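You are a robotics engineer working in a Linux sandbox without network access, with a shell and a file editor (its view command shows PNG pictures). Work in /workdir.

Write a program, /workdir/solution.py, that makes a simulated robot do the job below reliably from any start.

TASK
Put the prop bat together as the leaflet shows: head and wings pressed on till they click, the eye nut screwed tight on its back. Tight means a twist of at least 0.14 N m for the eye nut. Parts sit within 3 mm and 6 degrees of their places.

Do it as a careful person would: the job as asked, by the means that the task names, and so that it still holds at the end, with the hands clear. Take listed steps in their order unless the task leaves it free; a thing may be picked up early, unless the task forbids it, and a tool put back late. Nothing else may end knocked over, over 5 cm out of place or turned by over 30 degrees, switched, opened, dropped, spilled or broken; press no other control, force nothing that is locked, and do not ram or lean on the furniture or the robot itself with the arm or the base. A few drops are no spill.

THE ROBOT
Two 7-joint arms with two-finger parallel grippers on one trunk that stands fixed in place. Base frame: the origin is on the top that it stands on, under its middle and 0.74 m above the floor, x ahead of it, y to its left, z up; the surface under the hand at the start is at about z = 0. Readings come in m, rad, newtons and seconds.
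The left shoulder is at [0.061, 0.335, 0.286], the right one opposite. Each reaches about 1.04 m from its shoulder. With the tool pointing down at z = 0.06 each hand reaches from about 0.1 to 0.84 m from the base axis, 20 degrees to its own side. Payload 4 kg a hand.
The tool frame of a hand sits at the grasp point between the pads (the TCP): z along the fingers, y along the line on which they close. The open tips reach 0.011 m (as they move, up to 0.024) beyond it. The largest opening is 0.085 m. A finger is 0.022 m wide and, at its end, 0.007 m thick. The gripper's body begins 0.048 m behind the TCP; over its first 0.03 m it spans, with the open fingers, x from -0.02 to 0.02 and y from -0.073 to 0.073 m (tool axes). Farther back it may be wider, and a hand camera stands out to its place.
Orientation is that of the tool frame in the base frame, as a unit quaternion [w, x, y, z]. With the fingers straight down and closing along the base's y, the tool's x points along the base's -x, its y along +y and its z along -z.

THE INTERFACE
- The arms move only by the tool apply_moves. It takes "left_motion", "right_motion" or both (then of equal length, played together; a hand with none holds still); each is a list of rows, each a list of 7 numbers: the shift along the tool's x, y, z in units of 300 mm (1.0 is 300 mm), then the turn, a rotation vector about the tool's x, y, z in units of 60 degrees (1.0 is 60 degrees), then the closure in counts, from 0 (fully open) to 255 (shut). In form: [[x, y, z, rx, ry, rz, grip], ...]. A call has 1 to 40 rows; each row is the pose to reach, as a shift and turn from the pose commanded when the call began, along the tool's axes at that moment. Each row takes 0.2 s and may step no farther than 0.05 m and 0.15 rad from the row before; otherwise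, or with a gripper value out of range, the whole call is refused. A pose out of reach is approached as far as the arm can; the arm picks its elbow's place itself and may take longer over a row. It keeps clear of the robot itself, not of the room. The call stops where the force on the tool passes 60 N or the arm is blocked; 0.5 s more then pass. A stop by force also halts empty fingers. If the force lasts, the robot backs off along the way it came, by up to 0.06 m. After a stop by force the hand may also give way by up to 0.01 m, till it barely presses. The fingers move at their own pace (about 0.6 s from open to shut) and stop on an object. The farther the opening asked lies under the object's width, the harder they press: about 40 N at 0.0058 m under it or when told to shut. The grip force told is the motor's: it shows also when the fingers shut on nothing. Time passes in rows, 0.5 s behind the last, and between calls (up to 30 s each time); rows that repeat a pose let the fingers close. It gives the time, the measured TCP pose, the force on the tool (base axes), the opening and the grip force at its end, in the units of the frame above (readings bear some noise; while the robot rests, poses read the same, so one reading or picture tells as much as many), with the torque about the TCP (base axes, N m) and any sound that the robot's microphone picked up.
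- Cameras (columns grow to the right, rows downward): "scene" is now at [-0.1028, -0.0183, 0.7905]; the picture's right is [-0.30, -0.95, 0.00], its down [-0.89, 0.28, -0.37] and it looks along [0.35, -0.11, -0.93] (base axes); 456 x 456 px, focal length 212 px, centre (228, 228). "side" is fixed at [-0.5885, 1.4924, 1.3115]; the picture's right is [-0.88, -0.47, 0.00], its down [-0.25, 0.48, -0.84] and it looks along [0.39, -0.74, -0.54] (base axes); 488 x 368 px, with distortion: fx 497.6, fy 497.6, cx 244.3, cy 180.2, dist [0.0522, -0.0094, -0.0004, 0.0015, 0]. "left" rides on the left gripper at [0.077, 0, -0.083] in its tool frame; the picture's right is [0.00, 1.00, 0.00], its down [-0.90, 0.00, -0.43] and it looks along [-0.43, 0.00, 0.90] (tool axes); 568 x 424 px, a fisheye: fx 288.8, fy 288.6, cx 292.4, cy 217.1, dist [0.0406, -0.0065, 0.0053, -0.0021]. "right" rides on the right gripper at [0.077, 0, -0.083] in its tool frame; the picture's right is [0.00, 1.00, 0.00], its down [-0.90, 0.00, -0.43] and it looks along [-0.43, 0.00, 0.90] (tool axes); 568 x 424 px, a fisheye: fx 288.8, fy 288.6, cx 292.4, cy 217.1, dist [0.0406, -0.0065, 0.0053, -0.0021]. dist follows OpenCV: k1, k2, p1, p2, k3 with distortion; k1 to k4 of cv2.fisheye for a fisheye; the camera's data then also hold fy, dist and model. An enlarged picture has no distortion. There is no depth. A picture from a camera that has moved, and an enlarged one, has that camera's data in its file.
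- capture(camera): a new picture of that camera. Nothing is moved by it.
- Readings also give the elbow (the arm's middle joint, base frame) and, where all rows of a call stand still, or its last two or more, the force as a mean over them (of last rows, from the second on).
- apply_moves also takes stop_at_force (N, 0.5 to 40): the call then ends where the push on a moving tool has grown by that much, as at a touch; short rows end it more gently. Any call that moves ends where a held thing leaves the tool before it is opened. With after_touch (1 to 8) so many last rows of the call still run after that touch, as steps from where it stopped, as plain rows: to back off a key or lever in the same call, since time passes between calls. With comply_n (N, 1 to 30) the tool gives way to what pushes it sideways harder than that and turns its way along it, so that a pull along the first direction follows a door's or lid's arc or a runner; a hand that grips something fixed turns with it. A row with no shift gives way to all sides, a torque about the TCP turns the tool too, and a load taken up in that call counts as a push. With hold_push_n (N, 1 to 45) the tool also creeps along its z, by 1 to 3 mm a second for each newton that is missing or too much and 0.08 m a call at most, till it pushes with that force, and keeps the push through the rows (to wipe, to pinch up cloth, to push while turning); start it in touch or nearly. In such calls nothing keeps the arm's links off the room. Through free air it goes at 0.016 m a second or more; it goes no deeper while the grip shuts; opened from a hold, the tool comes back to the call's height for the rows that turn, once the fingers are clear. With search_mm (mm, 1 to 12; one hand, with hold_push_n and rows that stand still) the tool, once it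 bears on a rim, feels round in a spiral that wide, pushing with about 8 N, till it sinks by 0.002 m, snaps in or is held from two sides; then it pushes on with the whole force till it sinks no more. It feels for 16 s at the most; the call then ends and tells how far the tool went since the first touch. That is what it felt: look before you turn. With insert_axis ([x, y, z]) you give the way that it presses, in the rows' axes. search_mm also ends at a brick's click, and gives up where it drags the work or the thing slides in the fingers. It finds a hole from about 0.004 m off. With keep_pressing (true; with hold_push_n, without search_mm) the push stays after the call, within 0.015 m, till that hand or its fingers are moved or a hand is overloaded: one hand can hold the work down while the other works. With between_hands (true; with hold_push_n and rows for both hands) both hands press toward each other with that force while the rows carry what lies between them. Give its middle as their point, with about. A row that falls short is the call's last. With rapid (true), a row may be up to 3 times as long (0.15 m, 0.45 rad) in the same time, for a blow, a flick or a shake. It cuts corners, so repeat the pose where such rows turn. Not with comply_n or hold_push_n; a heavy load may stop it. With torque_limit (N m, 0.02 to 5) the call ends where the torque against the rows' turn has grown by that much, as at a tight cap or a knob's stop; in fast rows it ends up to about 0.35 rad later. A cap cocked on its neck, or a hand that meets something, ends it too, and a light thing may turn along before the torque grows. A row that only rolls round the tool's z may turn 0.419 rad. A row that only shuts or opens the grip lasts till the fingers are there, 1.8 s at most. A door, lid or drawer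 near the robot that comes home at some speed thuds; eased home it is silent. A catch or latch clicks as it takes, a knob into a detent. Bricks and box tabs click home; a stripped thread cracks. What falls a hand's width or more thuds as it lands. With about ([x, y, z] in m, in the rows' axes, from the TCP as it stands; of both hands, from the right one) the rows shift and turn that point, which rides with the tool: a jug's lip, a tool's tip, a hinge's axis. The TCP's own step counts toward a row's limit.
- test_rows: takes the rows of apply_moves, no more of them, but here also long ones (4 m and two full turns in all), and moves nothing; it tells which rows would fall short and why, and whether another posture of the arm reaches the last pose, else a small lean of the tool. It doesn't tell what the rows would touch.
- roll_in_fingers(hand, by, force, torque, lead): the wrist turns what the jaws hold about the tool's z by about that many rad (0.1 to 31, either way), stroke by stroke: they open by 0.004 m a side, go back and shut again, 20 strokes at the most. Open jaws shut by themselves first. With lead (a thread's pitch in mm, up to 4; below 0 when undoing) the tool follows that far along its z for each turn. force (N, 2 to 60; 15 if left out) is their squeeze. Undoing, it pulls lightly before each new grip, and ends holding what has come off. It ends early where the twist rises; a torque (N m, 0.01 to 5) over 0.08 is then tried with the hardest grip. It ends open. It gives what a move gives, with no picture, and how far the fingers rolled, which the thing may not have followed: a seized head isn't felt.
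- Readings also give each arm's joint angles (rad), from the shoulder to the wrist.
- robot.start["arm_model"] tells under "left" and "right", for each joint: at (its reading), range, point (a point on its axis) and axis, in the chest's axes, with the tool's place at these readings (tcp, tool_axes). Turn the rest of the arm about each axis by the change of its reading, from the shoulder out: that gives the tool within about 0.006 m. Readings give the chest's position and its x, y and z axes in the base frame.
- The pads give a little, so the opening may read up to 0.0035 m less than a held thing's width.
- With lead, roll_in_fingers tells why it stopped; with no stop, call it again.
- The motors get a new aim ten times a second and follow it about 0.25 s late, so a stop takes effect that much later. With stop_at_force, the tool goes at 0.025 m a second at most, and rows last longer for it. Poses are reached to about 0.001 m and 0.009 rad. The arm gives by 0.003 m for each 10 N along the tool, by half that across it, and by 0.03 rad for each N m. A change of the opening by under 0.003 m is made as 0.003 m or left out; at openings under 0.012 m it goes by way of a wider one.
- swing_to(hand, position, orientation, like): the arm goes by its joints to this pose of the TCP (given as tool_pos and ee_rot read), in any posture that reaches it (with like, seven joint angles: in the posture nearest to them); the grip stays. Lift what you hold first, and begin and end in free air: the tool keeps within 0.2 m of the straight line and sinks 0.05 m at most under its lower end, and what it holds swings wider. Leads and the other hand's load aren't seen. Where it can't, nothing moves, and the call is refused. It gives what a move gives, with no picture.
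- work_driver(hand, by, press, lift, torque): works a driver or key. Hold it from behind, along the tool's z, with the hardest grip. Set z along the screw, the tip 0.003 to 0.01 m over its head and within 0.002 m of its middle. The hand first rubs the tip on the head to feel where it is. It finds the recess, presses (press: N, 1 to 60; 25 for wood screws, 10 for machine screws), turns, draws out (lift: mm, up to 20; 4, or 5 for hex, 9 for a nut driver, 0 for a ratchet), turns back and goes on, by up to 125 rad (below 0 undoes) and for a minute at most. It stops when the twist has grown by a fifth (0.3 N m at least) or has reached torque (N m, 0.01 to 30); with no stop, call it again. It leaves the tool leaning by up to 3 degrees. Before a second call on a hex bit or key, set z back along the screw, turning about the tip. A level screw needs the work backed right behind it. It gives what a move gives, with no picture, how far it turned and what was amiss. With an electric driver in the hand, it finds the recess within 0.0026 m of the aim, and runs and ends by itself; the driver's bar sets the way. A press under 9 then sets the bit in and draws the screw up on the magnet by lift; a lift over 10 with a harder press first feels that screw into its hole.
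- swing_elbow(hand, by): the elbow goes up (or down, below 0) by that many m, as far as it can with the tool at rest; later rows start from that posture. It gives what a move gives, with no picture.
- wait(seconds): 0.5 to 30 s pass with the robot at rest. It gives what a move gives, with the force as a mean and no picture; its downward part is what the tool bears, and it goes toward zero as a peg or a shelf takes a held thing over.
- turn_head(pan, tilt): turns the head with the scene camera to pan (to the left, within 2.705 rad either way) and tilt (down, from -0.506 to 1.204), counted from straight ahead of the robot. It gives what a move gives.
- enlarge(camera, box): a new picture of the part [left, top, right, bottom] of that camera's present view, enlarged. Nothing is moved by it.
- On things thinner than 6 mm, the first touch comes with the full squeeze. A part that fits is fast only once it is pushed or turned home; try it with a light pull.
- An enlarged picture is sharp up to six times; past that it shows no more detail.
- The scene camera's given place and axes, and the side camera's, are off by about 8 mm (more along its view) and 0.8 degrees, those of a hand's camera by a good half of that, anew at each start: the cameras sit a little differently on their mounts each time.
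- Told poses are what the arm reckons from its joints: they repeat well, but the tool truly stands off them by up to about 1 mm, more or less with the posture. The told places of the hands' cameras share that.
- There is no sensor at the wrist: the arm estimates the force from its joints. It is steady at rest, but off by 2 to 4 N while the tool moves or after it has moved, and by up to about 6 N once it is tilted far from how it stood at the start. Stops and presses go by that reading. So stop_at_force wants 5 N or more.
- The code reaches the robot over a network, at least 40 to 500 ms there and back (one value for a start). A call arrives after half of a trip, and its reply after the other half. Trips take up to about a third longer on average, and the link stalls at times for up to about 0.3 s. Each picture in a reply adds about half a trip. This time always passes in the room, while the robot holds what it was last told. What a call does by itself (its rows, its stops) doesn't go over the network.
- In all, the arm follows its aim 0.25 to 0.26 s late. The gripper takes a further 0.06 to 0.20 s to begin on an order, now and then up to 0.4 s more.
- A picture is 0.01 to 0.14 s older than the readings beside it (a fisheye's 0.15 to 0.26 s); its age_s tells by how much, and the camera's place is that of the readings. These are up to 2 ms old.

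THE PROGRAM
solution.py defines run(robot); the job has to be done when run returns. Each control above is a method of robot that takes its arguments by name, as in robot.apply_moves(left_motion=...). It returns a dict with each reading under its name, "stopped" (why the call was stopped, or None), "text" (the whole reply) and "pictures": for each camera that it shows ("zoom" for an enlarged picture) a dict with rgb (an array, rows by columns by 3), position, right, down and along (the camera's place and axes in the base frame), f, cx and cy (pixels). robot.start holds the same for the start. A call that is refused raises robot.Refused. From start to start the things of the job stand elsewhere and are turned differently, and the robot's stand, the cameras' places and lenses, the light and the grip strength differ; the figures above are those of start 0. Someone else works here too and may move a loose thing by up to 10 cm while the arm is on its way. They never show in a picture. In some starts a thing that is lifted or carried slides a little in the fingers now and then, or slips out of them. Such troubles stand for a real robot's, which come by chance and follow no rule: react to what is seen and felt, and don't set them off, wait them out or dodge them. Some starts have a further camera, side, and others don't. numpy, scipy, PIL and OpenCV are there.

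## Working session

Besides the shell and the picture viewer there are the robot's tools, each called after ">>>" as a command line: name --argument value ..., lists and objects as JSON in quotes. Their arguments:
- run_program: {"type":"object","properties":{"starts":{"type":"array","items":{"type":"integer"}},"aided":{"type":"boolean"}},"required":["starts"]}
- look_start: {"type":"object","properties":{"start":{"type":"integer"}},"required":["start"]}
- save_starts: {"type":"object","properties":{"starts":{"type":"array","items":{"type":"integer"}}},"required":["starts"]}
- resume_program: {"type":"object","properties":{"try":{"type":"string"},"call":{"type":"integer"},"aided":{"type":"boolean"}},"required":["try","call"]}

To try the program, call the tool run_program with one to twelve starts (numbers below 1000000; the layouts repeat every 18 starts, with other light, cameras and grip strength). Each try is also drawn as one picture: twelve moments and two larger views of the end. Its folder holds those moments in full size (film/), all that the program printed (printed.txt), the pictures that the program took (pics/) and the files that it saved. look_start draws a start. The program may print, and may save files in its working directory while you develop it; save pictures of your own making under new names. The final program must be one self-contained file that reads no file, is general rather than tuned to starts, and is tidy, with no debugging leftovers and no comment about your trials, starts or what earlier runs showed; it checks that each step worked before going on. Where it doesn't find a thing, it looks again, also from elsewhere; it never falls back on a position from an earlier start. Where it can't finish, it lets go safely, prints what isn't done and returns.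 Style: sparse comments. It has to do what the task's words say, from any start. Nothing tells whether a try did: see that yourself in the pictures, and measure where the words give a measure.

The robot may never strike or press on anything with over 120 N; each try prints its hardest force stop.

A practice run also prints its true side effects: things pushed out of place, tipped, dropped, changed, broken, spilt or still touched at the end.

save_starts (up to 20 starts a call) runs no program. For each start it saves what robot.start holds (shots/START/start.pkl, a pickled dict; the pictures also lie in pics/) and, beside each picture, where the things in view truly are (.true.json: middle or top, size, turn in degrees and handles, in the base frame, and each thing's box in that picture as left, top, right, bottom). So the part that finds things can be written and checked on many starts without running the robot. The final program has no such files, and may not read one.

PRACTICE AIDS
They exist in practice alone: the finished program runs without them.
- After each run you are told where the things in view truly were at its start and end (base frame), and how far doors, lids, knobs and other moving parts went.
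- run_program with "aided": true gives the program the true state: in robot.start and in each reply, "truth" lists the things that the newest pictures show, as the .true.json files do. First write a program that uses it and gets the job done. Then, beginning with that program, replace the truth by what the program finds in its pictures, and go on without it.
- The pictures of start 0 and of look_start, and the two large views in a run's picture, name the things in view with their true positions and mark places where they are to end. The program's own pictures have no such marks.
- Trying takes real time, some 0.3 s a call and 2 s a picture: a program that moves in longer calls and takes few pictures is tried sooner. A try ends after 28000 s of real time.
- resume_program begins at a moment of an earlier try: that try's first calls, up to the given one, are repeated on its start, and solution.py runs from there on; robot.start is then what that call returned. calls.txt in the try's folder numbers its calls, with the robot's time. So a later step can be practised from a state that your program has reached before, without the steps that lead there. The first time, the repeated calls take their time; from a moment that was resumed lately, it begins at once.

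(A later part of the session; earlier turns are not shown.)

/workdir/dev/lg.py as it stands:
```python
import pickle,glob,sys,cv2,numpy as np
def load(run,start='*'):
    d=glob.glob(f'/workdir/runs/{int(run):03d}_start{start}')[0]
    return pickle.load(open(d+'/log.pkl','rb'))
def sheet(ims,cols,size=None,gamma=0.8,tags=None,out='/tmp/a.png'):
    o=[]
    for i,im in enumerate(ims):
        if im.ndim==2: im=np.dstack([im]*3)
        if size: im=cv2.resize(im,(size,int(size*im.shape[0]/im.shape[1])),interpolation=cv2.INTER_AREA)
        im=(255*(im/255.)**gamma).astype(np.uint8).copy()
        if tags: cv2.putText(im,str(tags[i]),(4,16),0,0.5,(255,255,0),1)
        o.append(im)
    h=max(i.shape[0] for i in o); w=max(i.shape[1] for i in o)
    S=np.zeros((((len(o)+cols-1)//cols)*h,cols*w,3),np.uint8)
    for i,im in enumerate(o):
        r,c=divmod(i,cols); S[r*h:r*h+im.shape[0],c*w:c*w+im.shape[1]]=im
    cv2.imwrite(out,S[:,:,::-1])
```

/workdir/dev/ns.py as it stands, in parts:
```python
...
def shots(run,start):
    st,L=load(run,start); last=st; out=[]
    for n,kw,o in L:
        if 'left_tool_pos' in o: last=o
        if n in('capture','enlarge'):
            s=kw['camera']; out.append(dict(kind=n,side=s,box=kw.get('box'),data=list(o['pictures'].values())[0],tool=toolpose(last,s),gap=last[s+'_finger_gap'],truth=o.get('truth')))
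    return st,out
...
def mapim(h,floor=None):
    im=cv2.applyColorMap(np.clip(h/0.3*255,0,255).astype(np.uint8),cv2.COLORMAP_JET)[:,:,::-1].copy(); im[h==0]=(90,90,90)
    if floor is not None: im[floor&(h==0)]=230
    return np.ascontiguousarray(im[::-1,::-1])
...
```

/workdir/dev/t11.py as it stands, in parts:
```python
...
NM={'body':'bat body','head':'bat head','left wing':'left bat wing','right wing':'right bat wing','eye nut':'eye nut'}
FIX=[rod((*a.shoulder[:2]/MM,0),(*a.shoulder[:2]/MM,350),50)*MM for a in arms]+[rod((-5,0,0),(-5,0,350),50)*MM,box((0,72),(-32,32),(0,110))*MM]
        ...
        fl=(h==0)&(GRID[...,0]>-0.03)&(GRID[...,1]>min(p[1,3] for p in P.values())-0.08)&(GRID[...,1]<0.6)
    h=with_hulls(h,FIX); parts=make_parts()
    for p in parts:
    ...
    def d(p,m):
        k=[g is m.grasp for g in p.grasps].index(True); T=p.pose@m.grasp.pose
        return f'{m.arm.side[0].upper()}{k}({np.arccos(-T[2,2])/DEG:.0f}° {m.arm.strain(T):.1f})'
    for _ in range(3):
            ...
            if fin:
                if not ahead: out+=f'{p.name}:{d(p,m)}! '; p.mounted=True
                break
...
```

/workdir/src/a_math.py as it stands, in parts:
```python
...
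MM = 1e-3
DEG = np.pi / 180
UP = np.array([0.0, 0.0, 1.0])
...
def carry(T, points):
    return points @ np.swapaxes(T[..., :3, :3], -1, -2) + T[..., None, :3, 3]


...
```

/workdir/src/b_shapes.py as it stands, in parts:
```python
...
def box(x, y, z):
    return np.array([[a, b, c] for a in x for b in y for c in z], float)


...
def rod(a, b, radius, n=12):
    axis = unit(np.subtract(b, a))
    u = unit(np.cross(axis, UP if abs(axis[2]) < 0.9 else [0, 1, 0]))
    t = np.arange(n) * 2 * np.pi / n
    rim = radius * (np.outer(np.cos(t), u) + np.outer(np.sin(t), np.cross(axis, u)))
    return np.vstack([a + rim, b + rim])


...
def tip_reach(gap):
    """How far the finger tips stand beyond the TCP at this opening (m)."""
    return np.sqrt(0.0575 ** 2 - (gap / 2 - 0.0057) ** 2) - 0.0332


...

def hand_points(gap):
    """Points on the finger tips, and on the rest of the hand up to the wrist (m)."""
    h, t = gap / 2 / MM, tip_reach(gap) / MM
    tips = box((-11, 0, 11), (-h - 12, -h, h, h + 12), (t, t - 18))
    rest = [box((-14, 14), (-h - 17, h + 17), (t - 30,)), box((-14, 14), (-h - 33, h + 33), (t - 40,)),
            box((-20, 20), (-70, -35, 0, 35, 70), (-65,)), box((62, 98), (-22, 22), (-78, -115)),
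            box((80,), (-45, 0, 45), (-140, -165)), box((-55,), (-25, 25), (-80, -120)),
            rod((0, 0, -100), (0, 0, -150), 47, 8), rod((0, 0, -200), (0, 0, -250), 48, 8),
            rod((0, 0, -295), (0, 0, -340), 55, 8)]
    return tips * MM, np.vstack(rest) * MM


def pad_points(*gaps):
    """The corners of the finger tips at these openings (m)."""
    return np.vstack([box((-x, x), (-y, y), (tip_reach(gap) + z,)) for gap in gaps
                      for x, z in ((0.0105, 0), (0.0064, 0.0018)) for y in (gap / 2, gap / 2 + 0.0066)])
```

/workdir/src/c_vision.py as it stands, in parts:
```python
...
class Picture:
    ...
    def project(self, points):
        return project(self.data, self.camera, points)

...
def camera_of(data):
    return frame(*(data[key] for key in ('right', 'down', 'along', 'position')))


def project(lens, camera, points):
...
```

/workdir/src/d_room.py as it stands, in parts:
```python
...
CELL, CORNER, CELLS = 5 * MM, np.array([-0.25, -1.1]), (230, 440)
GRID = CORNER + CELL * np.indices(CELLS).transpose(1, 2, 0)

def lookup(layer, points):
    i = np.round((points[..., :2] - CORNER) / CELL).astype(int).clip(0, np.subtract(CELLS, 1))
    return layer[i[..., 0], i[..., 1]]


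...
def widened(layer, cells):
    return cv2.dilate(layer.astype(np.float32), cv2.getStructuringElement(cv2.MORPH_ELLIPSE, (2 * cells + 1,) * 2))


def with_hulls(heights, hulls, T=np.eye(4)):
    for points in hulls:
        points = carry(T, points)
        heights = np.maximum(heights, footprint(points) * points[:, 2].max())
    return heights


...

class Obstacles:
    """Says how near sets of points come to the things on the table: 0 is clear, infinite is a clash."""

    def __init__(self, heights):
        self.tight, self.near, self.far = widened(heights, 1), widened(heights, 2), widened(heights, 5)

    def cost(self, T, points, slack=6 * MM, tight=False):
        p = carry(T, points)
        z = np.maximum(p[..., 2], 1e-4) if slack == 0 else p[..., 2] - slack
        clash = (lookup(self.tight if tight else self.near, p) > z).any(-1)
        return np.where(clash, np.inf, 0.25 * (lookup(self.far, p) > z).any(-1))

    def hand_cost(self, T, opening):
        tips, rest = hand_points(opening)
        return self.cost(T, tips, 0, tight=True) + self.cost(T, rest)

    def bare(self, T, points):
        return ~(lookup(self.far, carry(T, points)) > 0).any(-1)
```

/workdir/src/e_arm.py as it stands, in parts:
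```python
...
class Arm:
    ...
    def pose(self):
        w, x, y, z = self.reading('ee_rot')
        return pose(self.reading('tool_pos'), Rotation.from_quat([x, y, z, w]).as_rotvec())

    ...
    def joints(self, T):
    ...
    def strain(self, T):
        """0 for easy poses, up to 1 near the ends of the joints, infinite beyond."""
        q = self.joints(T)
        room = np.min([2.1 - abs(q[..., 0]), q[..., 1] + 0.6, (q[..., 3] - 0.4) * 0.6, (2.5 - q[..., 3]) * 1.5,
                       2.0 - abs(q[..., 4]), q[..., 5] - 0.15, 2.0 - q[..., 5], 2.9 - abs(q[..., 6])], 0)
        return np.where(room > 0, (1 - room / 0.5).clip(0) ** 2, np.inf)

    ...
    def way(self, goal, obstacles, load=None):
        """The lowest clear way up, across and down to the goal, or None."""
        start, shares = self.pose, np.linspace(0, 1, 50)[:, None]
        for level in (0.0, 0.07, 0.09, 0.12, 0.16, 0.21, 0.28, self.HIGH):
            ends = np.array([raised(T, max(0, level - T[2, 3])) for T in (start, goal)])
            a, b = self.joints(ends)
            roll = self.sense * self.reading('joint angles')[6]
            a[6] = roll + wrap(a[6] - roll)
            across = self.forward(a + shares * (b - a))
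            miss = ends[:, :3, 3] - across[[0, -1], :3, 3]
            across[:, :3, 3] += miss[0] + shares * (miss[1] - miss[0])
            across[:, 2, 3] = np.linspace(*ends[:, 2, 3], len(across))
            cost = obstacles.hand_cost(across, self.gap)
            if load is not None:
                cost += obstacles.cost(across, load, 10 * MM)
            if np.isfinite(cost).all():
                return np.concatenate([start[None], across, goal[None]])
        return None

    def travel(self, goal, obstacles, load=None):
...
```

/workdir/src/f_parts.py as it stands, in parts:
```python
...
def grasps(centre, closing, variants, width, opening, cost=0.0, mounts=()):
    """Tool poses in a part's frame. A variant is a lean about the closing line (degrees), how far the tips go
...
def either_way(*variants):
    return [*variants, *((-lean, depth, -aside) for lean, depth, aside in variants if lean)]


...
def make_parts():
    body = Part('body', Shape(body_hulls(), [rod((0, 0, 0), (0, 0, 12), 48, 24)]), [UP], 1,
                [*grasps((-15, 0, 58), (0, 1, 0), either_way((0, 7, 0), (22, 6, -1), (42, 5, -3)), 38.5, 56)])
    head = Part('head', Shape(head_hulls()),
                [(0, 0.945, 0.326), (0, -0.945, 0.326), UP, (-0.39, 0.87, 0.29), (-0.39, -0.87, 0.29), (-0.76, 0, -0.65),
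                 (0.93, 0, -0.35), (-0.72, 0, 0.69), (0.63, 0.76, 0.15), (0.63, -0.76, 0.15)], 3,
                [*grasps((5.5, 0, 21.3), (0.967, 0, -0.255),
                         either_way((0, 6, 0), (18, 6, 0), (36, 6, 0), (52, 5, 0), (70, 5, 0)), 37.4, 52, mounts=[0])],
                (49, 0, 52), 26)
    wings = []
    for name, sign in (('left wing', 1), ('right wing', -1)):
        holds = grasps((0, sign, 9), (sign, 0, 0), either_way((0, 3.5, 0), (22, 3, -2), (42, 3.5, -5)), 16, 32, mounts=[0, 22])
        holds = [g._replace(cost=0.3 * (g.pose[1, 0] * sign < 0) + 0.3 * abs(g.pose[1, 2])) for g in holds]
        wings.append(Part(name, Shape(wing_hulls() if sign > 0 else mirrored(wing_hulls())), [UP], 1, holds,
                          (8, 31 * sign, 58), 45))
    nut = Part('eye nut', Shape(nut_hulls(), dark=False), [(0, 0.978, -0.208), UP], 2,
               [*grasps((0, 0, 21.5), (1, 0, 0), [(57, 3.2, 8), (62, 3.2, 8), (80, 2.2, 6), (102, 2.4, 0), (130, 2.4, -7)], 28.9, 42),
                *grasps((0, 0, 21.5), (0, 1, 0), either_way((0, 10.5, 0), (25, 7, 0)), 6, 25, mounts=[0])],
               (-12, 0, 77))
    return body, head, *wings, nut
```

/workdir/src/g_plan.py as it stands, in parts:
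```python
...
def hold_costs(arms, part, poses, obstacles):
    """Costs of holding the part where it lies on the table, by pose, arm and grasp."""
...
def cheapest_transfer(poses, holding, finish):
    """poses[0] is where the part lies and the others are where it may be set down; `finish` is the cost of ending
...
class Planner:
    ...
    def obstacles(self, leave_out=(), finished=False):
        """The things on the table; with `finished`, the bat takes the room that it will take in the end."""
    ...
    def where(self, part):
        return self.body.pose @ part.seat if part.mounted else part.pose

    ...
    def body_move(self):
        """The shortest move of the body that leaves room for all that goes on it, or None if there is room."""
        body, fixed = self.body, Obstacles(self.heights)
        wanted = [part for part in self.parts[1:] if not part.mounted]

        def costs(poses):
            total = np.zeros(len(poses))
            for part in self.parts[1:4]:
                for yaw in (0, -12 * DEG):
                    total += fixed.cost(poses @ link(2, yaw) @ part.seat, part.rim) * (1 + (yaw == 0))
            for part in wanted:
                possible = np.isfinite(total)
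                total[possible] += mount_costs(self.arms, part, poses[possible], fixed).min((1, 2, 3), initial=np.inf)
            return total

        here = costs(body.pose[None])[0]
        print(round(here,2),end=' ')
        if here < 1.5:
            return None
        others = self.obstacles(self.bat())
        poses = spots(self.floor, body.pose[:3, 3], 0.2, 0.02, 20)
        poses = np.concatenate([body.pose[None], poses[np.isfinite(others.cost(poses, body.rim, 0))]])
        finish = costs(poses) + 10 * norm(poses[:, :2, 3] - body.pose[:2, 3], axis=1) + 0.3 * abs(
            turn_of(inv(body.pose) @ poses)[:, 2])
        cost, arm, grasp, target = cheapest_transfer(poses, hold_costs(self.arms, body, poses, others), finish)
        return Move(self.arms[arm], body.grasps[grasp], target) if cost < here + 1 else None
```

```bash
cd /workdir && cat >> dev/t11.py <<'EOF'
    if len(sys.argv)>2:
        IMS=globals().setdefault('IMS',[])
        B=parts[0].pose; hh=h
        for p in parts: p.mounted=False; p.pose=P[NM[p.name]] if p is not parts[0] else B; hh=with_hulls(hh,p.shape.hulls,p.pose)
        for p in parts[1:4]: hh=with_hulls(hh,p.shape.hulls,B@p.seat)
        IMS.append(cv2.resize(mapim(hh,fl)[50:200,130:350],None,fx=2.4,fy=2.4,interpolation=0)); sheet(IMS,3,gamma=1)
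        for p in parts[1:]:
            ob=pl.obstacles([p]); c=hold_costs(arms,p,p.pose[None],ob)[0]
            if np.isfinite(c).sum()>3: continue
            print(p.name,p.pose[:3,3])
            for k,g in enumerate(p.grasps):
                T=p.pose@g.pose; low=carry(T,pad_points(g.width,g.opening))[:,2].min()
                tips,rest=hand_points(g.opening)
                if low>0.3*MM and T[2,2]<-0.4: print('  ',k,f'{low/MM:.1f}',ob.cost(T,tips,0,True),ob.cost(T,rest),*[f'{a.strain(T):.1f} {a.joints(T)[[0,3,4,5,6]]}' for a in arms])
EOF
python dev/t11.py "(0,4,8,12,13,9)" 1 2>&1 | grep -v float | cut -c1-150
```

```text
inf 0.26 0: BODY R0(0° 0.0) 1cm 49° [no way to take the head and fit it] eye nut:L3(40° 0.0)>29cm [no way to take the head and fit it] left wing:L0(0°
head [0.06 0.08 0.01]
   2 0.8 inf 0.25 inf [-0.79  1.98  0.61  1.08 -3.12] 0.4 [ 0.92  1.76 -0.86  1.15  2.71]
   3 0.8 inf inf 0.0 [-0.79  1.98  0.61  1.08  0.02] 0.0 [ 0.92  1.76 -0.86  1.15 -0.44]
   4 1.8 inf inf inf [-0.89  2.21  0.69  0.75 -3.1 ] 0.0 [ 1.07  1.86 -0.75  0.89  2.49]
   5 1.8 inf inf 0.0 [-0.89  2.21  0.69  0.75  0.04] 0.0 [ 1.07  1.86 -0.75  0.89 -0.65]
   6 4.3 inf inf inf [-1.07  2.39  0.82  0.44 -3.06] 0.0 [ 1.25  1.91 -0.52  0.7   2.14]
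   7 4.3 inf inf 0.4 [-1.07  2.39  0.82  0.44  0.09] 0.0 [ 1.25  1.91 -0.52  0.7  -1.  ]
   8 5.8 inf inf inf [-1.41  2.54  1.09  0.06 -3.  ] 0.0 [ 1.48  1.91 -0.06  0.62  1.54]
   9 5.8 inf inf inf [-1.41  2.54  1.09  0.06  0.14] 0.0 [ 1.48  1.91 -0.06  0.62 -1.61]
inf 0.08 4: BODY L1(0° 0.0) 5cm 68° head:R4(36° 0.0)>2cm [no way to take the right wing and fit it] eye nut:L6(0° 0.3)>4cm eye nut:R1(45° 0.0)>36cm he
right wing [ 0.09 -0.01  0.  ]
   0 4.0 inf inf inf [-1.47  2.2  -0.    0.35  3.01] 0.5 [ 1.47  2.27 -0.    0.3   0.07]
   1 4.0 inf inf 0.4 [-1.47  2.2  -0.    0.35 -0.13] inf [ 1.47  2.27 -0.    0.3  -3.07]
   2 3.2 inf inf inf [-1.4   2.59  2.96  0.45 -0.03] 0.0 [1.49 1.87 0.02 0.89 0.03]
   3 3.2 inf inf inf [-1.4   2.59  2.96  0.45  3.11] inf [ 1.49  1.87  0.02  0.89 -3.11]
   4 3.0 inf inf inf [-1.25  2.92  2.9   1.73 -0.31] 0.0 [1.49 1.51 0.03 1.36 0.02]
   5 3.0 inf inf inf [-1.25  2.92  2.9   1.73  2.83] inf [ 1.49  1.51  0.03  1.36 -3.12]
   6 3.2 inf inf inf [-1.51  1.8  -0.05  0.94  3.08] inf [ 1.42  2.67 -3.06  0.53 -3.11]
   7 3.2 inf inf 0.0 [-1.51  1.8  -0.05  0.94 -0.06] inf [ 1.42  2.67 -3.06  0.53  0.03]
   8 3.0 inf inf inf [-1.52  1.43 -0.06  1.41  3.09] inf [ 1.32  3.08 -2.95  2.3  -2.85]
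   9 3.0 inf inf 0.0 [-1.52  1.43 -0.06  1.41 -0.05] inf [ 1.32  3.08 -2.95  2.3   0.29]
eye nut [ 0.23 -0.34  0.01]
   0 1.4 0.0 inf 0.0 [-1.67  1.39 -1.2   0.79  2.16] inf [2.11 3.   2.57 0.8  0.85]
   1 1.4 0.0 inf 0.0 [-1.67  1.39 -1.2   0.79 -0.99] inf [ 2.11  3.    2.57  0.8  -2.29]
   2 1.4 0.0 inf 0.0 [-1.64  1.36 -1.06  0.75  2.  ] inf [1.98 3.14 2.69 1.27 0.72]
   3 1.4 0.0 inf 0.0 [-1.64  1.36 -1.06  0.75 -1.15] inf [ 1.98  3.14  2.69  1.27 -2.42]
   4 1.6 0.0 inf 0.0 [-1.5   1.17 -0.47  0.79  1.36] inf [0.85 3.14 2.75 1.27 1.98]
   5 1.6 0.0 inf 0.0 [-1.5   1.17 -0.47  0.79 -1.78] inf [ 0.85  3.14  2.75  1.27 -1.17]
   6 1.2 0.0 0.0 0.3 [-1.35  0.77  0.    1.2   0.9 ] inf [-0.03  2.83  3.14  0.26  2.72]
   7 1.2 0.0 inf 0.3 [-1.35  0.77 -0.    1.2  -2.24] inf [-0.03  2.83 -3.14  0.26 -0.42]
   8 1.7 0.0 0.0 inf [-1.2   0.    0.35  1.94  0.82] 0.4 [-0.24  2.38 -0.18  0.57 -0.03]
   9 1.7 0.0 0.0 inf [-1.2   0.    0.35  1.94 -2.32] inf [-0.24  2.38 -0.18  0.57  3.11]
inf 0.07 8: BODY L0(0° 0.0) 5cm 36° head:R5(36° 0.0)>11cm [no way to take the eye nut and fit it] head:R1(15° 0.0)! left wing:L0(0° 0.0)! right wing:R
eye nut [ 0.2  -0.11  0.01]
   0 1.4 0.25 inf 0.2 [-0.91  1.1   0.46  1.53 -2.64] inf [ 0.4   1.96 -0.51  1.02  2.95]
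   1 1.4 0.25 inf 0.0 [-0.91  1.1   0.46  1.53  0.5 ] 0.0 [ 0.4   1.96 -0.51  1.02 -0.19]
   2 1.4 0.25 inf 0.2 [-0.93  1.2   0.44  1.42 -2.63] inf [ 0.44  2.02 -0.52  0.93  2.93]
   3 1.4 0.25 inf 0.0 [-0.93  1.2   0.44  1.42  0.51] 0.0 [ 0.44  2.02 -0.52  0.93 -0.21]
   4 1.6 inf 0.25 0.1 [-1.04  1.48  0.32  1.04 -2.53] 0.7 [ 0.6   2.23 -0.52  0.58  2.8 ]
   5 1.6 inf 0.25 0.0 [-1.04  1.48  0.32  1.04  0.61] 0.0 [ 0.6   2.23 -0.52  0.58 -0.34]
   6 1.2 0.25 inf 0.0 [-1.22  1.76 -0.    0.62 -2.15] 0.9 [ 0.93  2.43 -0.    0.16  1.99]
   7 1.2 0.25 inf 0.0 [-1.22  1.76  0.    0.62  1.  ] 0.9 [ 0.93  2.43  0.    0.16 -1.15]
   8 1.7 0.25 inf 0.1 [-1.53  1.98 -1.11  0.53 -0.82] inf [ 1.5   2.51  1.49  0.48 -0.09]
   9 1.7 0.25 inf 0.1 [-1.53  1.98 -1.11  0.53  2.32] inf [1.5  2.51 1.49 0.48 3.05]
inf 0.05 12: BODY L9(42° 0.1) 6cm 49° [no way to take the head and fit it] [no way to take the eye nut and fit it] [no way to take the head and fit it
head [0.26 0.02 0.01]
   2 0.8 0.25 inf inf [-0.31  1.85  0.83  1.11 -2.99] 0.7 [ 0.9   0.8  -0.21  1.91  2.82]
   3 0.8 0.25 inf 0.0 [-0.31  1.85  0.83  1.11  0.15] 0.7 [ 0.9   0.8  -0.21  1.91 -0.32]
   4 1.8 0.25 inf 1.0 [-0.44  2.04  0.85  0.79 -2.89] 0.7 [ 0.94  1.21 -0.14  1.47  2.82]
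   5 1.8 0.25 inf 0.0 [-0.44  2.04  0.85  0.79  0.25] 0.0 [ 0.94  1.21 -0.14  1.47 -0.32]
   6 4.3 0.25 inf 0.3 [-0.63  2.16  0.79  0.5  -2.66] 0.5 [ 1.    1.53 -0.07  1.08  2.77]
   7 4.3 0.25 inf 0.1 [-0.63  2.16  0.79  0.5   0.48] 0.0 [ 1.    1.53 -0.07  1.08 -0.38]
   8 5.8 0.25 inf 0.6 [-0.91  2.22  0.13  0.26 -1.76] 0.1 [1.09 1.86 0.1  0.64 2.56]
   9 5.8 0.25 inf 0.6 [-0.91  2.22  0.13  0.26  1.38] 0.0 [ 1.09  1.86  0.1   0.64 -0.58]
eye nut [ 0.43 -0.24  0.01]
   0 1.4 0.25 inf inf [-0.9   1.91  2.72  0.48 -2.96] 0.7 [ 0.87  1.95  0.89  0.94 -2.83]
   1 1.4 0.25 inf inf [-0.9   1.91  2.72  0.48  0.18] 0.0 [0.87 1.95 0.89 0.94 0.31]
   2 1.4 0.25 inf inf [-0.91  1.84  2.58  0.31 -2.8 ] 0.6 [ 0.83  1.99  0.88  0.86 -2.78]
   3 1.4 0.25 inf inf [-0.91  1.84  2.58  0.31  0.34] 0.0 [0.83 1.99 0.88 0.86 0.36]
   4 1.6 0.25 inf 0.3 [-0.95  1.51  0.23  0.36 -0.41] 0.0 [ 0.62  2.08  0.74  0.58 -2.45]
   5 1.6 0.25 inf 0.4 [-0.95  1.51  0.23  0.36  2.73] 0.0 [0.62 2.08 0.74 0.58 0.69]
   6 1.2 0.25 inf 0.1 [-0.99  0.94  0.    1.1  -0.18] 0.2 [ 0.3   2.1   0.    0.41 -1.47]
   7 1.2 0.25 inf inf [-0.99  0.94 -0.    1.1   2.96] 0.2 [0.3  2.1  0.   0.41 1.67]
   8 1.7 0.25 inf inf [-1.03  0.   -0.08  2.07 -0.16] 0.0 [-0.06  1.97 -0.66  0.76 -0.54]
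   9 1.7 0.25 inf inf [-1.03  0.   -0.08  2.07  2.98] 0.2 [-0.06  1.97 -0.66  0.76  2.6 ]
0.74 13: head:R7(20° 0.0)>24cm left wing:L1(0° 0.0)>1cm [no way to take the eye nut and fit it] head:L1(15° 0.0)! left wing:L0(0° 0.0)! right wing:R0(
eye nut [ 0.18 -0.29  0.01]
   0 1.4 0.0 inf 0.2 [-1.72  1.83 -1.74  0.64  2.6 ] inf [1.88 2.59 0.86 0.49 2.73]
   1 1.4 0.0 inf 0.2 [-1.72  1.83 -1.74  0.64 -0.54] inf [ 1.88  2.59  0.86  0.49 -0.41]
   2 1.4 0.0 inf 0.0 [-1.68  1.79 -1.58  0.55  2.4 ] inf [1.83 2.66 1.06 0.41 2.58]
   3 1.4 0.0 inf 0.0 [-1.68  1.79 -1.58  0.55 -0.74] inf [ 1.83  2.66  1.06  0.41 -0.56]
   4 1.6 0.0 inf 0.1 [-1.55  1.58 -0.61  0.5   1.32] inf [1.48 2.89 2.29 0.41 1.7 ]
   5 1.6 0.0 inf 0.1 [-1.55  1.58 -0.61  0.5  -1.82] inf [ 1.48  2.89  2.29  0.41 -1.44]
   6 1.2 0.0 inf 0.0 [-1.4   1.19  0.    0.96  0.67] inf [0.53 2.95 3.14 0.49 1.88]
   7 1.2 0.0 inf 0.0 [-1.4   1.19 -0.    0.96 -2.47] inf [ 0.53  2.95 -3.14  0.49 -1.26]
   8 1.7 0.0 0.25 inf [-1.28  0.17  0.26  1.91  0.58] inf [-0.19  2.62 -0.77  0.35  0.25]
   9 1.7 0.0 0.25 inf [-1.28  0.17  0.26  1.91 -2.56] inf [-0.19  2.62 -0.77  0.35 -2.89]
inf 0.03 9: BODY R1(0° 0.0) 1cm 94° head:L4(36° 0.0)>2cm eye nut:L7(0° 0.1)>2cm eye nut:L1(45° 0.0)>4cm head:L0(15° 0.0)! left wing:L0(0° 0.0)! right 
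```

View /tmp/a.png

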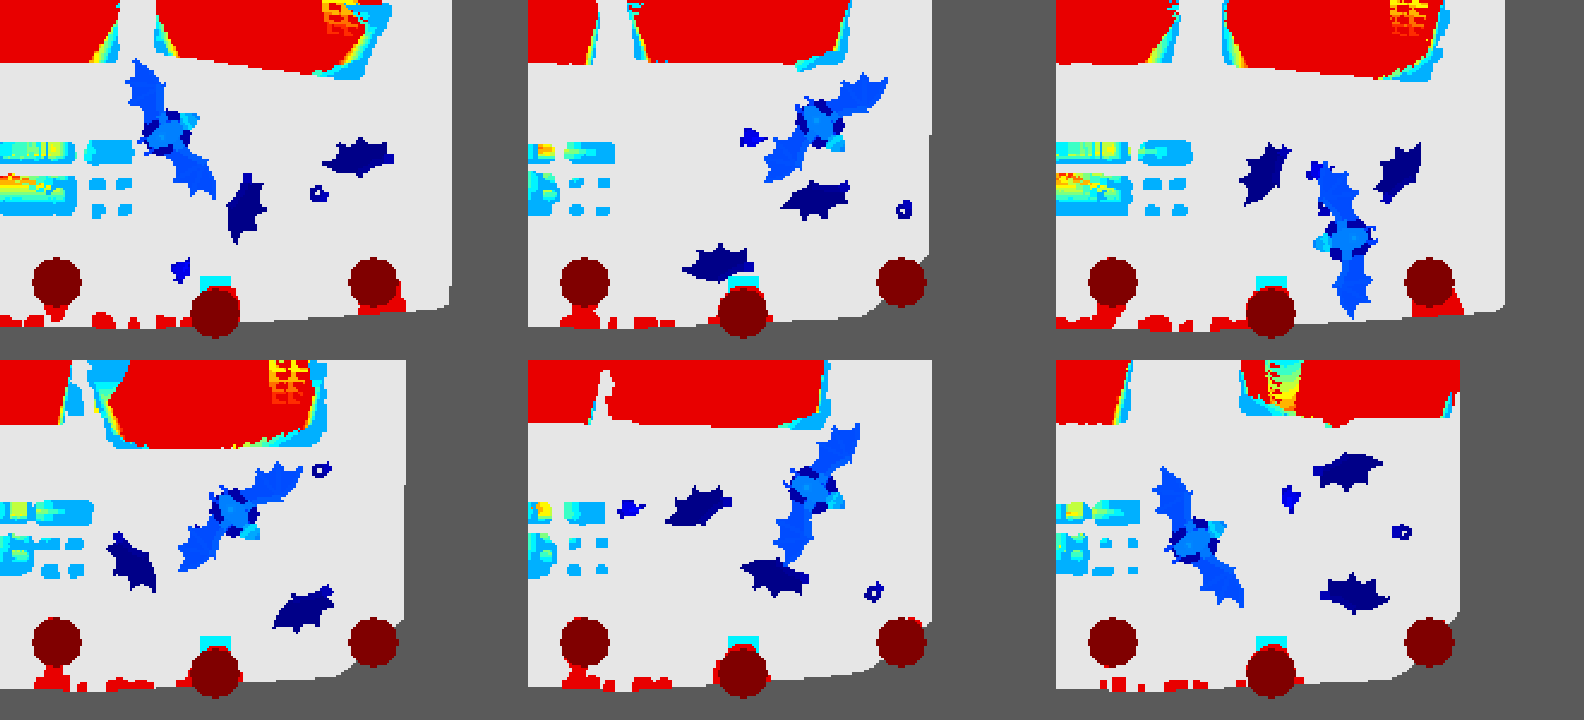

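```bash
cd /workdir && cat > dev/t12.py <<'EOF'
from ns import *
S=[z for z in pickle.load(open('runs/015_start9/shots.pkl','rb')) if z['tag']=='mast']
st,Z=shots(18,22); Z=[z['data'] for z in Z if z['box']==[130,50,450,250]]
M=[rod((0,0,0),(0,0,40),48,24),box((-25,70),(-30,30),(80,100)),rod((-5,0,40),(-60,0,400),25)]
ims=[]
for d in S+[Z[7]]:
    p=Picture(d,camera_of(d)); im=d['rgb'].copy()
    for h in M+[rod((60,-330,0),(60,-330,280),47,24),rod((60,330,0),(60,330,280),47,24)]:
        if (carry(inv(p.camera),h*MM)[:,2]>0.05).all(): cv2.polylines(im,[cv2.convexHull(p.project(h*MM).astype(np.int32))],True,(255,0,0))
    ims.append(im)
sheet(ims,3,540,gamma=0.7)
EOF
python dev/t12.py
```

```text
(no output)
```

View /tmp/a.png

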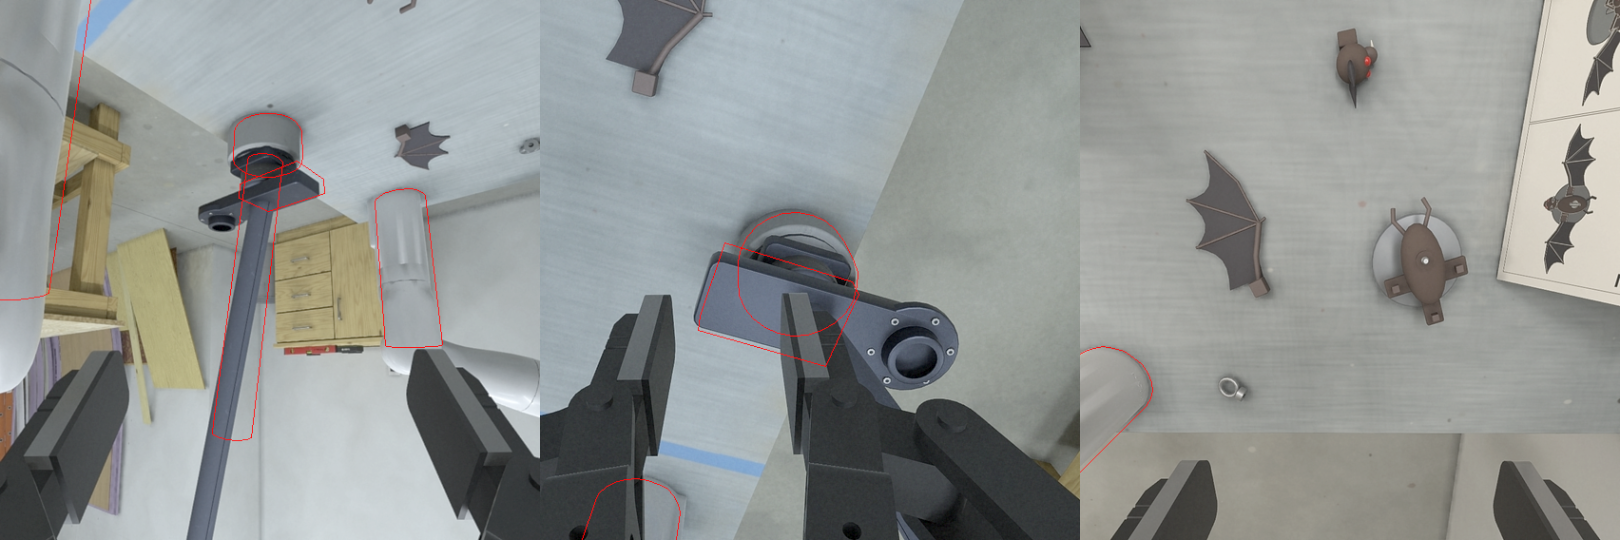

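```bash
cd /workdir && python - <<'EOF'
s=open('/workdir/src/d_room.py').read()
s=s[:s.index("class Obstacles")]+'''def with_robot(heights, shoulders):
    """Puts the robot's own mast and arm bases into the map."""
    for place in [np.zeros(3), *shoulders]:
        heights = heights * (norm(GRID - place[:2], axis=-1) > 0.09)
    mast = [rod((0, 0, 0), (0, 0, 65), 49, 24), box((-100, 70), (-28, 28), (0, 103)), rod((-5, 0, 0), (-50, 0, 350), 18)]
    return with_hulls(heights, [h * MM for h in mast] + [rod(p * [1, 1, 0], p + 0.05 * UP, 0.047, 24) for p in shoulders])


class Obstacles:
    """Says how near sets of points come to the things on the table: 0 is well clear, infinite is a clash."""

    def __init__(self, heights):
        self.layers = [(widened(heights, 5), 0.25), (widened(heights, 2), 2.0), (heights, np.inf)]

    def cost(self, T, points, slack=4 * MM):
        p = carry(T, points)
        cells, z = cell_of(p), np.maximum(p[..., 2], 1e-4) if slack == 0 else p[..., 2] - slack
        return np.max([np.where((layer[cells] > z).any(-1), price, 0) for layer, price in self.layers], 0)

    def hand_cost(self, T, opening):
        tips, rest = hand_points(opening)
        return np.maximum(self.cost(T, tips, 0), self.cost(T, rest))

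    def bare(self, T, points):
        return ~(self.layers[0][0][cell_of(carry(T, points))] > 0).any(-1)
'''
s=s.replace('''def lookup(layer, points):
    i = np.round((points[..., :2] - CORNER) / CELL).astype(int).clip(0, np.subtract(CELLS, 1))
    return layer[i[..., 0], i[..., 1]]
''','''def cell_of(points):
    return tuple(((points[..., k] - CORNER[k]) / CELL + 0.5).astype(int).clip(0, CELLS[k] - 1) for k in (0, 1))
''')
open('/workdir/src/d_room.py','w').write(s)
s=open('/workdir/src/b_shapes.py').read()
a=s.index('def hand_points'); b=s.index('def pad_points')
s=s[:a]+'''def hand_points(gap):
    """Points on the finger tips, and on the rest of the hand up to the wrist (m)."""
    def pair(*offsets):
        return [sign * offset for offset in offsets for sign in (-1, 1)]

    h, t = gap / 2 / MM, tip_reach(gap) / MM
    wide = 65 + h / 5
    tips = box((-11, 0, 11), pair(h, h + 12), (t, t - 18))
    rest = [box((-14, 14), pair(h + 17), (t - 30,)), box((-14, 14), pair(h + 28), (t - 40,)),
            box((-16, 0, 16), pair(h / 2 + 45), (-45,)), box((-20, 0, 20), pair(wide, wide / 2), (-68,)),
            box((60, 80, 98), (-22, 0, 22), (-78,)), box((98,), (-22, 22), (-115,)), box((80,), (-45, 0, 45), (-140, -165)),
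            box((-55,), (-25, 0, 25), (-80, -120)), rod((0, 0, -100), (0, 0, -150), 47, 12),
            rod((0, 0, -200), (0, 0, -250), 48, 8), rod((0, 0, -295), (0, 0, -340), 55, 8)]
    return tips * MM, np.vstack(rest) * MM


'''+s[b:]
open('/workdir/src/b_shapes.py','w').write(s)
s=open('/workdir/src/f_parts.py').read()
s=s.replace('''        wings.append(''','''        holds += grasps((0, 0, 12), (0, 1, 0), either_way((0, 2.5, 0), (22, 1.5, -5), (42, 2.5, -7)), 16, 32, cost=1.0)
        wings.append(''')
open('/workdir/src/f_parts.py','w').write(s)
s=open('/workdir/src/g_plan.py').read()
s=s.replace("""        cost, arm, grasp, target = cheapest_transfer(poses, hold_costs""","""        for part in wanted:
            finish += 15 * (0.16 - norm(poses[:, :2, 3] - part.pose[:2, 3], axis=1)).clip(0)
        cost, arm, grasp, target = cheapest_transfer(poses, hold_costs""")
s=s.replace("poses[np.isfinite(others.cost(poses, body.rim, 0))]","poses[others.cost(poses, body.rim, 0) < 1]")
open('/workdir/src/g_plan.py','w').write(s)
s=open('/workdir/src/e_arm.py').read()
s=s.replace("""        for level in (0.0, 0.07, 0.09, 0.12, 0.16, 0.21, 0.28, self.HIGH):
""","""        best = np.inf, None
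        for level in (0.0, 0.07, 0.09, 0.12, 0.16, 0.21, 0.28, self.HIGH):
""").replace("""            if np.isfinite(cost).all():
                return np.concatenate([start[None], across, goal[None]])
        return None
""","""            cost = cost.max() + cost.mean() + 4 * level + 3 * np.isinf(self.strain(across)).mean()
            if cost < best[0]:
                best = cost, np.concatenate([start[None], across, goal[None]])
        return best[1]
""").replace("The lowest clear way up","A low and clear way up")
open('/workdir/src/e_arm.py','w').write(s)
s=open('/workdir/dev/t11.py').read()
s=s.replace("h=with_hulls(h,FIX)","h=with_robot(h,[a.shoulder for a in arms])").replace("ob.cost(T,tips,0,True)","ob.cost(T,tips,0)").replace("{np.arccos(-T[2,2])/DEG:.0f}° {m.arm.strain(T):.1f}","{np.arccos(min(1,-T[2,2]))/DEG:.0f}° {m.arm.strain(T):.1f} {pl.obstacles([p]).hand_cost(T,m.grasp.opening):.1f}").replace("{p.name}:","{p.name[:5]}:")
open('/workdir/dev/t11.py','w').write(s)
EOF
python dev/t9.py; export OMP_NUM_THREADS=1 OPENBLAS_NUM_THREADS=1; (python dev/t11.py "range(0,18,2)" >/tmp/o1 & python dev/t11.py "range(1,18,2)" >/tmp/o2; wait); cat /tmp/o1 /tmp/o2 | grep -v float | sed 's/ 0.0 0.0)/)/g'
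```

```text
0.7003331184387207
inf 0.0 0: BODY R0(0°) 1cm 69° head:R4(36° 0.0 2.0)>9cm left :L0(0°)>5cm eye n:L3(40°)>16cm head:L1(15°)! left :L0(0°)! right:L2(22°)! eye n:L11(0°)!  3s
inf 0.01 2: BODY L7(22°) 9cm 59° head:L4(36° 0.0 0.2)>1cm left :R4(42° 0.1 0.0)>17cm right:L0(0°)>5cm eye n:R5(22°)>2cm eye n:R1(45°)>27cm eye n:R10(0° 0.0 0.2)>56cm head:L0(15°)! left :L0(0°)! right:L0(0°)! eye n:L11(0°)!  4s
inf 0.28 4: BODY L1(0°) 2cm 88° head:R4(36° 0.0 0.2)>5cm right:L12(22° 0.0 2.0)>15cm eye n:L6(0° 0.3 0.0)>20cm eye n:L1(45°)>6cm head:L0(15°)! left :R2(22° 0.6 0.0)! right:R0(0° 0.1 0.0)! eye n:L11(0°)!  4s
1.27 6: head:R7(20° 0.0 0.2)>8cm right:L3(22° 0.0 0.2)>17cm eye n:R1(45°)>13cm head:R0(15°)! left :R2(22°)! right:R0(0° 0.4 0.0)! eye n:R10(0°)!  2s
inf 0.75 8: BODY L0(0° 0.0 0.2) 3cm 16° head:R5(36°)>4cm eye n:L5(22°)>14cm eye n:L1(45°)>34cm head:R0(15°)! left :L0(0°)! right:R2(22°)! eye n:L10(0° 0.1 0.2)!  2s
0.02 10: head:R5(36° 0.0 0.2)>4cm left :L0(0° 0.1 0.0)>5cm eye n:R1(45° 0.0 0.2)>31cm head:R0(15°)! left :L0(0°)! right:L0(0°)! eye n:L11(0°)!  2s
inf 0.04 12: BODY L0(0° 0.0 2.0) 10cm 49° head:R7(20°)>7cm [no way to take the eye nut and fit it] head:L0(15°)! left :L0(0° 0.2 0.0)! right:R0(0° 0.0 0.2)! [no way to take the eye nut and fit it]  3s
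inf 0.08 14: BODY R0(0°) 1cm 66° head:R4(36° 0.1 0.2)>24cm eye n:L8(28° 0.0 0.2)>12cm eye n:L1(45°)>25cm head:L0(15°)! left :L0(0°)! right:R0(0°)! eye n:R10(0°)!  3s
inf 0.02 16: BODY L7(22°) 3cm 39° head:R4(36°)>2cm eye n:L6(0°)>4cm eye n:R1(45°)>31cm head:L0(15°)! left :L0(0° 0.1 0.0)! right:R3(22° 0.9 0.2)! eye n:L10(0°)!  7s
0.06 1: head:R5(36°)>3cm eye n:L7(0°)>2cm eye n:L3(40°)>9cm head:R0(15°)! left :L0(0°)! right:L0(0°)! eye n:R11(0°)!  2s
0.59 3: head:R7(20° 0.5 0.0)>30cm eye n:L9(28° 0.1 0.0)>21cm eye n:R1(45°)>54cm head:L0(15° 0.1 0.0)! left :L0(0°)! right:L0(0° 0.2 0.0)! eye n:R10(0°)!  2s
inf 0.36 5: BODY L2(22°) 4cm 1° head:R5(36°)>4cm eye n:L1(45° 0.1 0.0)>11cm head:R1(15°)! left :L0(0°)! right:R1(0° 0.0 0.2)! eye n:R11(0°)!  5s
inf 0.04 7: BODY L1(0°) 3cm 57° head:R5(36° 0.0 0.2)>3cm eye n:R3(40° 0.2 0.2)>43cm head:L0(15° 0.0 0.2)! left :L0(0°)! right:R0(0° 0.0 0.2)! eye n:R10(0°)!  5s
inf 0.03 9: BODY R1(0°) 1cm 94° head:L4(36°)>2cm eye n:L7(0° 0.1 0.0)>2cm eye n:L1(45°)>4cm head:L0(15°)! left :L0(0°)! right:R0(0° 0.1 0.2)! eye n:L11(0° 0.1 0.0)!  7s
0.04 11: head:L5(36° 0.0 0.2)>13cm eye n:R3(40° 0.0 0.2)>21cm head:R1(15°)! left :R1(0° 0.1 0.0)! right:L0(0°)! eye n:R11(0°)!  3s
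0.74 13: head:R7(20°)>24cm left :L1(0°)>1cm [no way to take the eye nut and fit it] head:L1(15°)! left :L0(0°)! right:R0(0°)! [no way to take the eye nut and fit it]  2s
0.11 15: head:L5(36°)>2cm left :L0(0° 0.2 0.0)>13cm eye n:L7(0° 0.2 0.2)>13cm eye n:R3(40°)>25cm head:L0(15°)! left :L0(0°)! right:R2(22°)! eye n:L10(0°)!  3s
0.11 17: head:L5(36°)>7cm left :L0(0° 0.1 0.2)>14cm right:R2(22°)>12cm eye n:R5(22° 0.1 0.2)>11cm eye n:R1(45°)>27cm head:L0(15°)! left :L0(0°)! right:R2(22°)! eye n:R10(0°)!  3s
```

```bash
cd /workdir && sed -i 's/2.0 - abs(q\[..., 4\])/2.7 - abs(q[..., 4])/' src/e_arm.py && python - <<'EOF'
s=open('/workdir/dev/t11.py').read()
s=s.replace("print('  ',k,f'{low/MM:.1f}',","print('  ',k,f'{low/MM:.1f}',rest[ob.layers[2][0][cell_of(carry(T,rest))]>carry(T,rest)[:,2]-0.004][:2].ravel()/MM,")
open('/workdir/dev/t11.py','w').write(s)
EOF
python dev/t11.py "(12,13)" 1 2>&1 | grep -v float | cut -c1-190
```

```text
inf 0.04 12: BODY L0(0° 0.0 2.0) 10cm 49° head:R7(20° 0.0 0.0)>7cm [no way to take the eye nut and fit it] head:L0(15° 0.0 0.0)! left :L0(0° 0.2 0.0)! right:R0(0° 0.0 0.2)! [no way to take t
eye nut [ 0.43 -0.24  0.01]
   0 1.4 [ -55.   25.  -80.  -55.   25. -120.] 0.25 inf inf [-0.9   1.91  2.72  0.48 -2.96] 0.7 [ 0.87  1.95  0.89  0.94 -2.83]
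   1 1.4 [ 60. -22. -78.  98. -22. -78.] 0.25 inf inf [-0.9   1.91  2.72  0.48  0.18] 0.0 [0.87 1.95 0.89 0.94 0.31]
   2 1.4 [ 20.  -69.2 -68. ] 0.25 inf 0.6 [-0.91  1.84  2.58  0.31 -2.8 ] 0.6 [ 0.83  1.99  0.88  0.86 -2.78]
   3 1.4 [-20.   69.2 -68.   60.  -22.  -78. ] 0.25 inf 0.6 [-0.91  1.84  2.58  0.31  0.34] 0.0 [0.83 1.99 0.88 0.86 0.36]
   4 1.6 [  0.  -69.2 -68. ] 0.25 inf 0.3 [-0.95  1.51  0.23  0.36 -0.41] 0.0 [ 0.62  2.08  0.74  0.58 -2.45]
   5 1.6 [  0.   69.2 -68. ] 0.25 inf 0.4 [-0.95  1.51  0.23  0.36  2.73] 0.0 [0.62 2.08 0.74 0.58 0.69]
   6 1.2 [  0.  -55.5 -45.   16.  -55.5 -45. ] 0.25 inf 0.1 [-0.99  0.94  0.    1.1  -0.18] 0.2 [ 0.3   2.1   0.    0.41 -1.47]
   7 1.2 [-16.   55.5 -45.    0.   55.5 -45. ] 0.25 inf inf [-0.99  0.94 -0.    1.1   2.96] 0.2 [0.3  2.1  0.   0.41 1.67]
   8 1.7 [-16.  -55.5 -45. ] 0.25 inf inf [-1.03  0.   -0.08  2.07 -0.16] 0.0 [-0.06  1.97 -0.66  0.76 -0.54]
   9 1.7 [ 16.   55.5 -45. ] 0.25 inf inf [-1.03  0.   -0.08  2.07  2.98] 0.2 [-0.06  1.97 -0.66  0.76  2.6 ]
0.74 13: head:R7(20° 0.0 0.0)>24cm left :L1(0° 0.0 0.0)>1cm [no way to take the eye nut and fit it] head:L1(15° 0.0 0.0)! left :L0(0° 0.0 0.0)! right:R0(0° 0.0 0.0)! [no way to take the eye 
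eye nut [ 0.18 -0.29  0.01]
   0 1.4 [  0.   69.2 -68.   20.   69.2 -68. ] 0.0 inf 0.2 [-1.72  1.83 -1.74  0.64  2.6 ] inf [1.88 2.59 0.86 0.49 2.73]
   1 1.4 [-20.  -69.2 -68.    0.  -69.2 -68. ] 0.0 inf 0.1 [-1.72  1.83 -1.74  0.64 -0.54] inf [ 1.88  2.59  0.86  0.49 -0.41]
   2 1.4 [  0.   69.2 -68.   20.   69.2 -68. ] 0.0 inf 0.0 [-1.68  1.79 -1.58  0.55  2.4 ] inf [1.83 2.66 1.06 0.41 2.58]
   3 1.4 [-20.  -69.2 -68.    0.  -69.2 -68. ] 0.0 inf 0.0 [-1.68  1.79 -1.58  0.55 -0.74] inf [ 1.83  2.66  1.06  0.41 -0.56]
   4 1.6 [-20.   69.2 -68.    0.   69.2 -68. ] 0.0 inf 0.1 [-1.55  1.58 -0.61  0.5   1.32] inf [1.48 2.89 2.29 0.41 1.7 ]
   5 1.6 [  0.  -69.2 -68.   20.  -69.2 -68. ] 0.0 inf 0.1 [-1.55  1.58 -0.61  0.5  -1.82] inf [ 1.48  2.89  2.29  0.41 -1.44]
   6 1.2 [-20.   69.2 -68. ] 0.0 inf 0.0 [-1.4   1.19  0.    0.96  0.67] inf [0.53 2.95 3.14 0.49 1.88]
   7 1.2 [ 20.  -69.2 -68. ] 0.0 inf 0.0 [-1.4   1.19 -0.    0.96 -2.47] inf [ 0.53  2.95 -3.14  0.49 -1.26]
   8 1.7 [] 0.0 0.25 inf [-1.28  0.17  0.26  1.91  0.58] inf [-0.19  2.62 -0.77  0.35  0.25]
   9 1.7 [] 0.0 0.25 inf [-1.28  0.17  0.26  1.91 -2.56] inf [-0.19  2.62 -0.77  0.35 -2.89]
```

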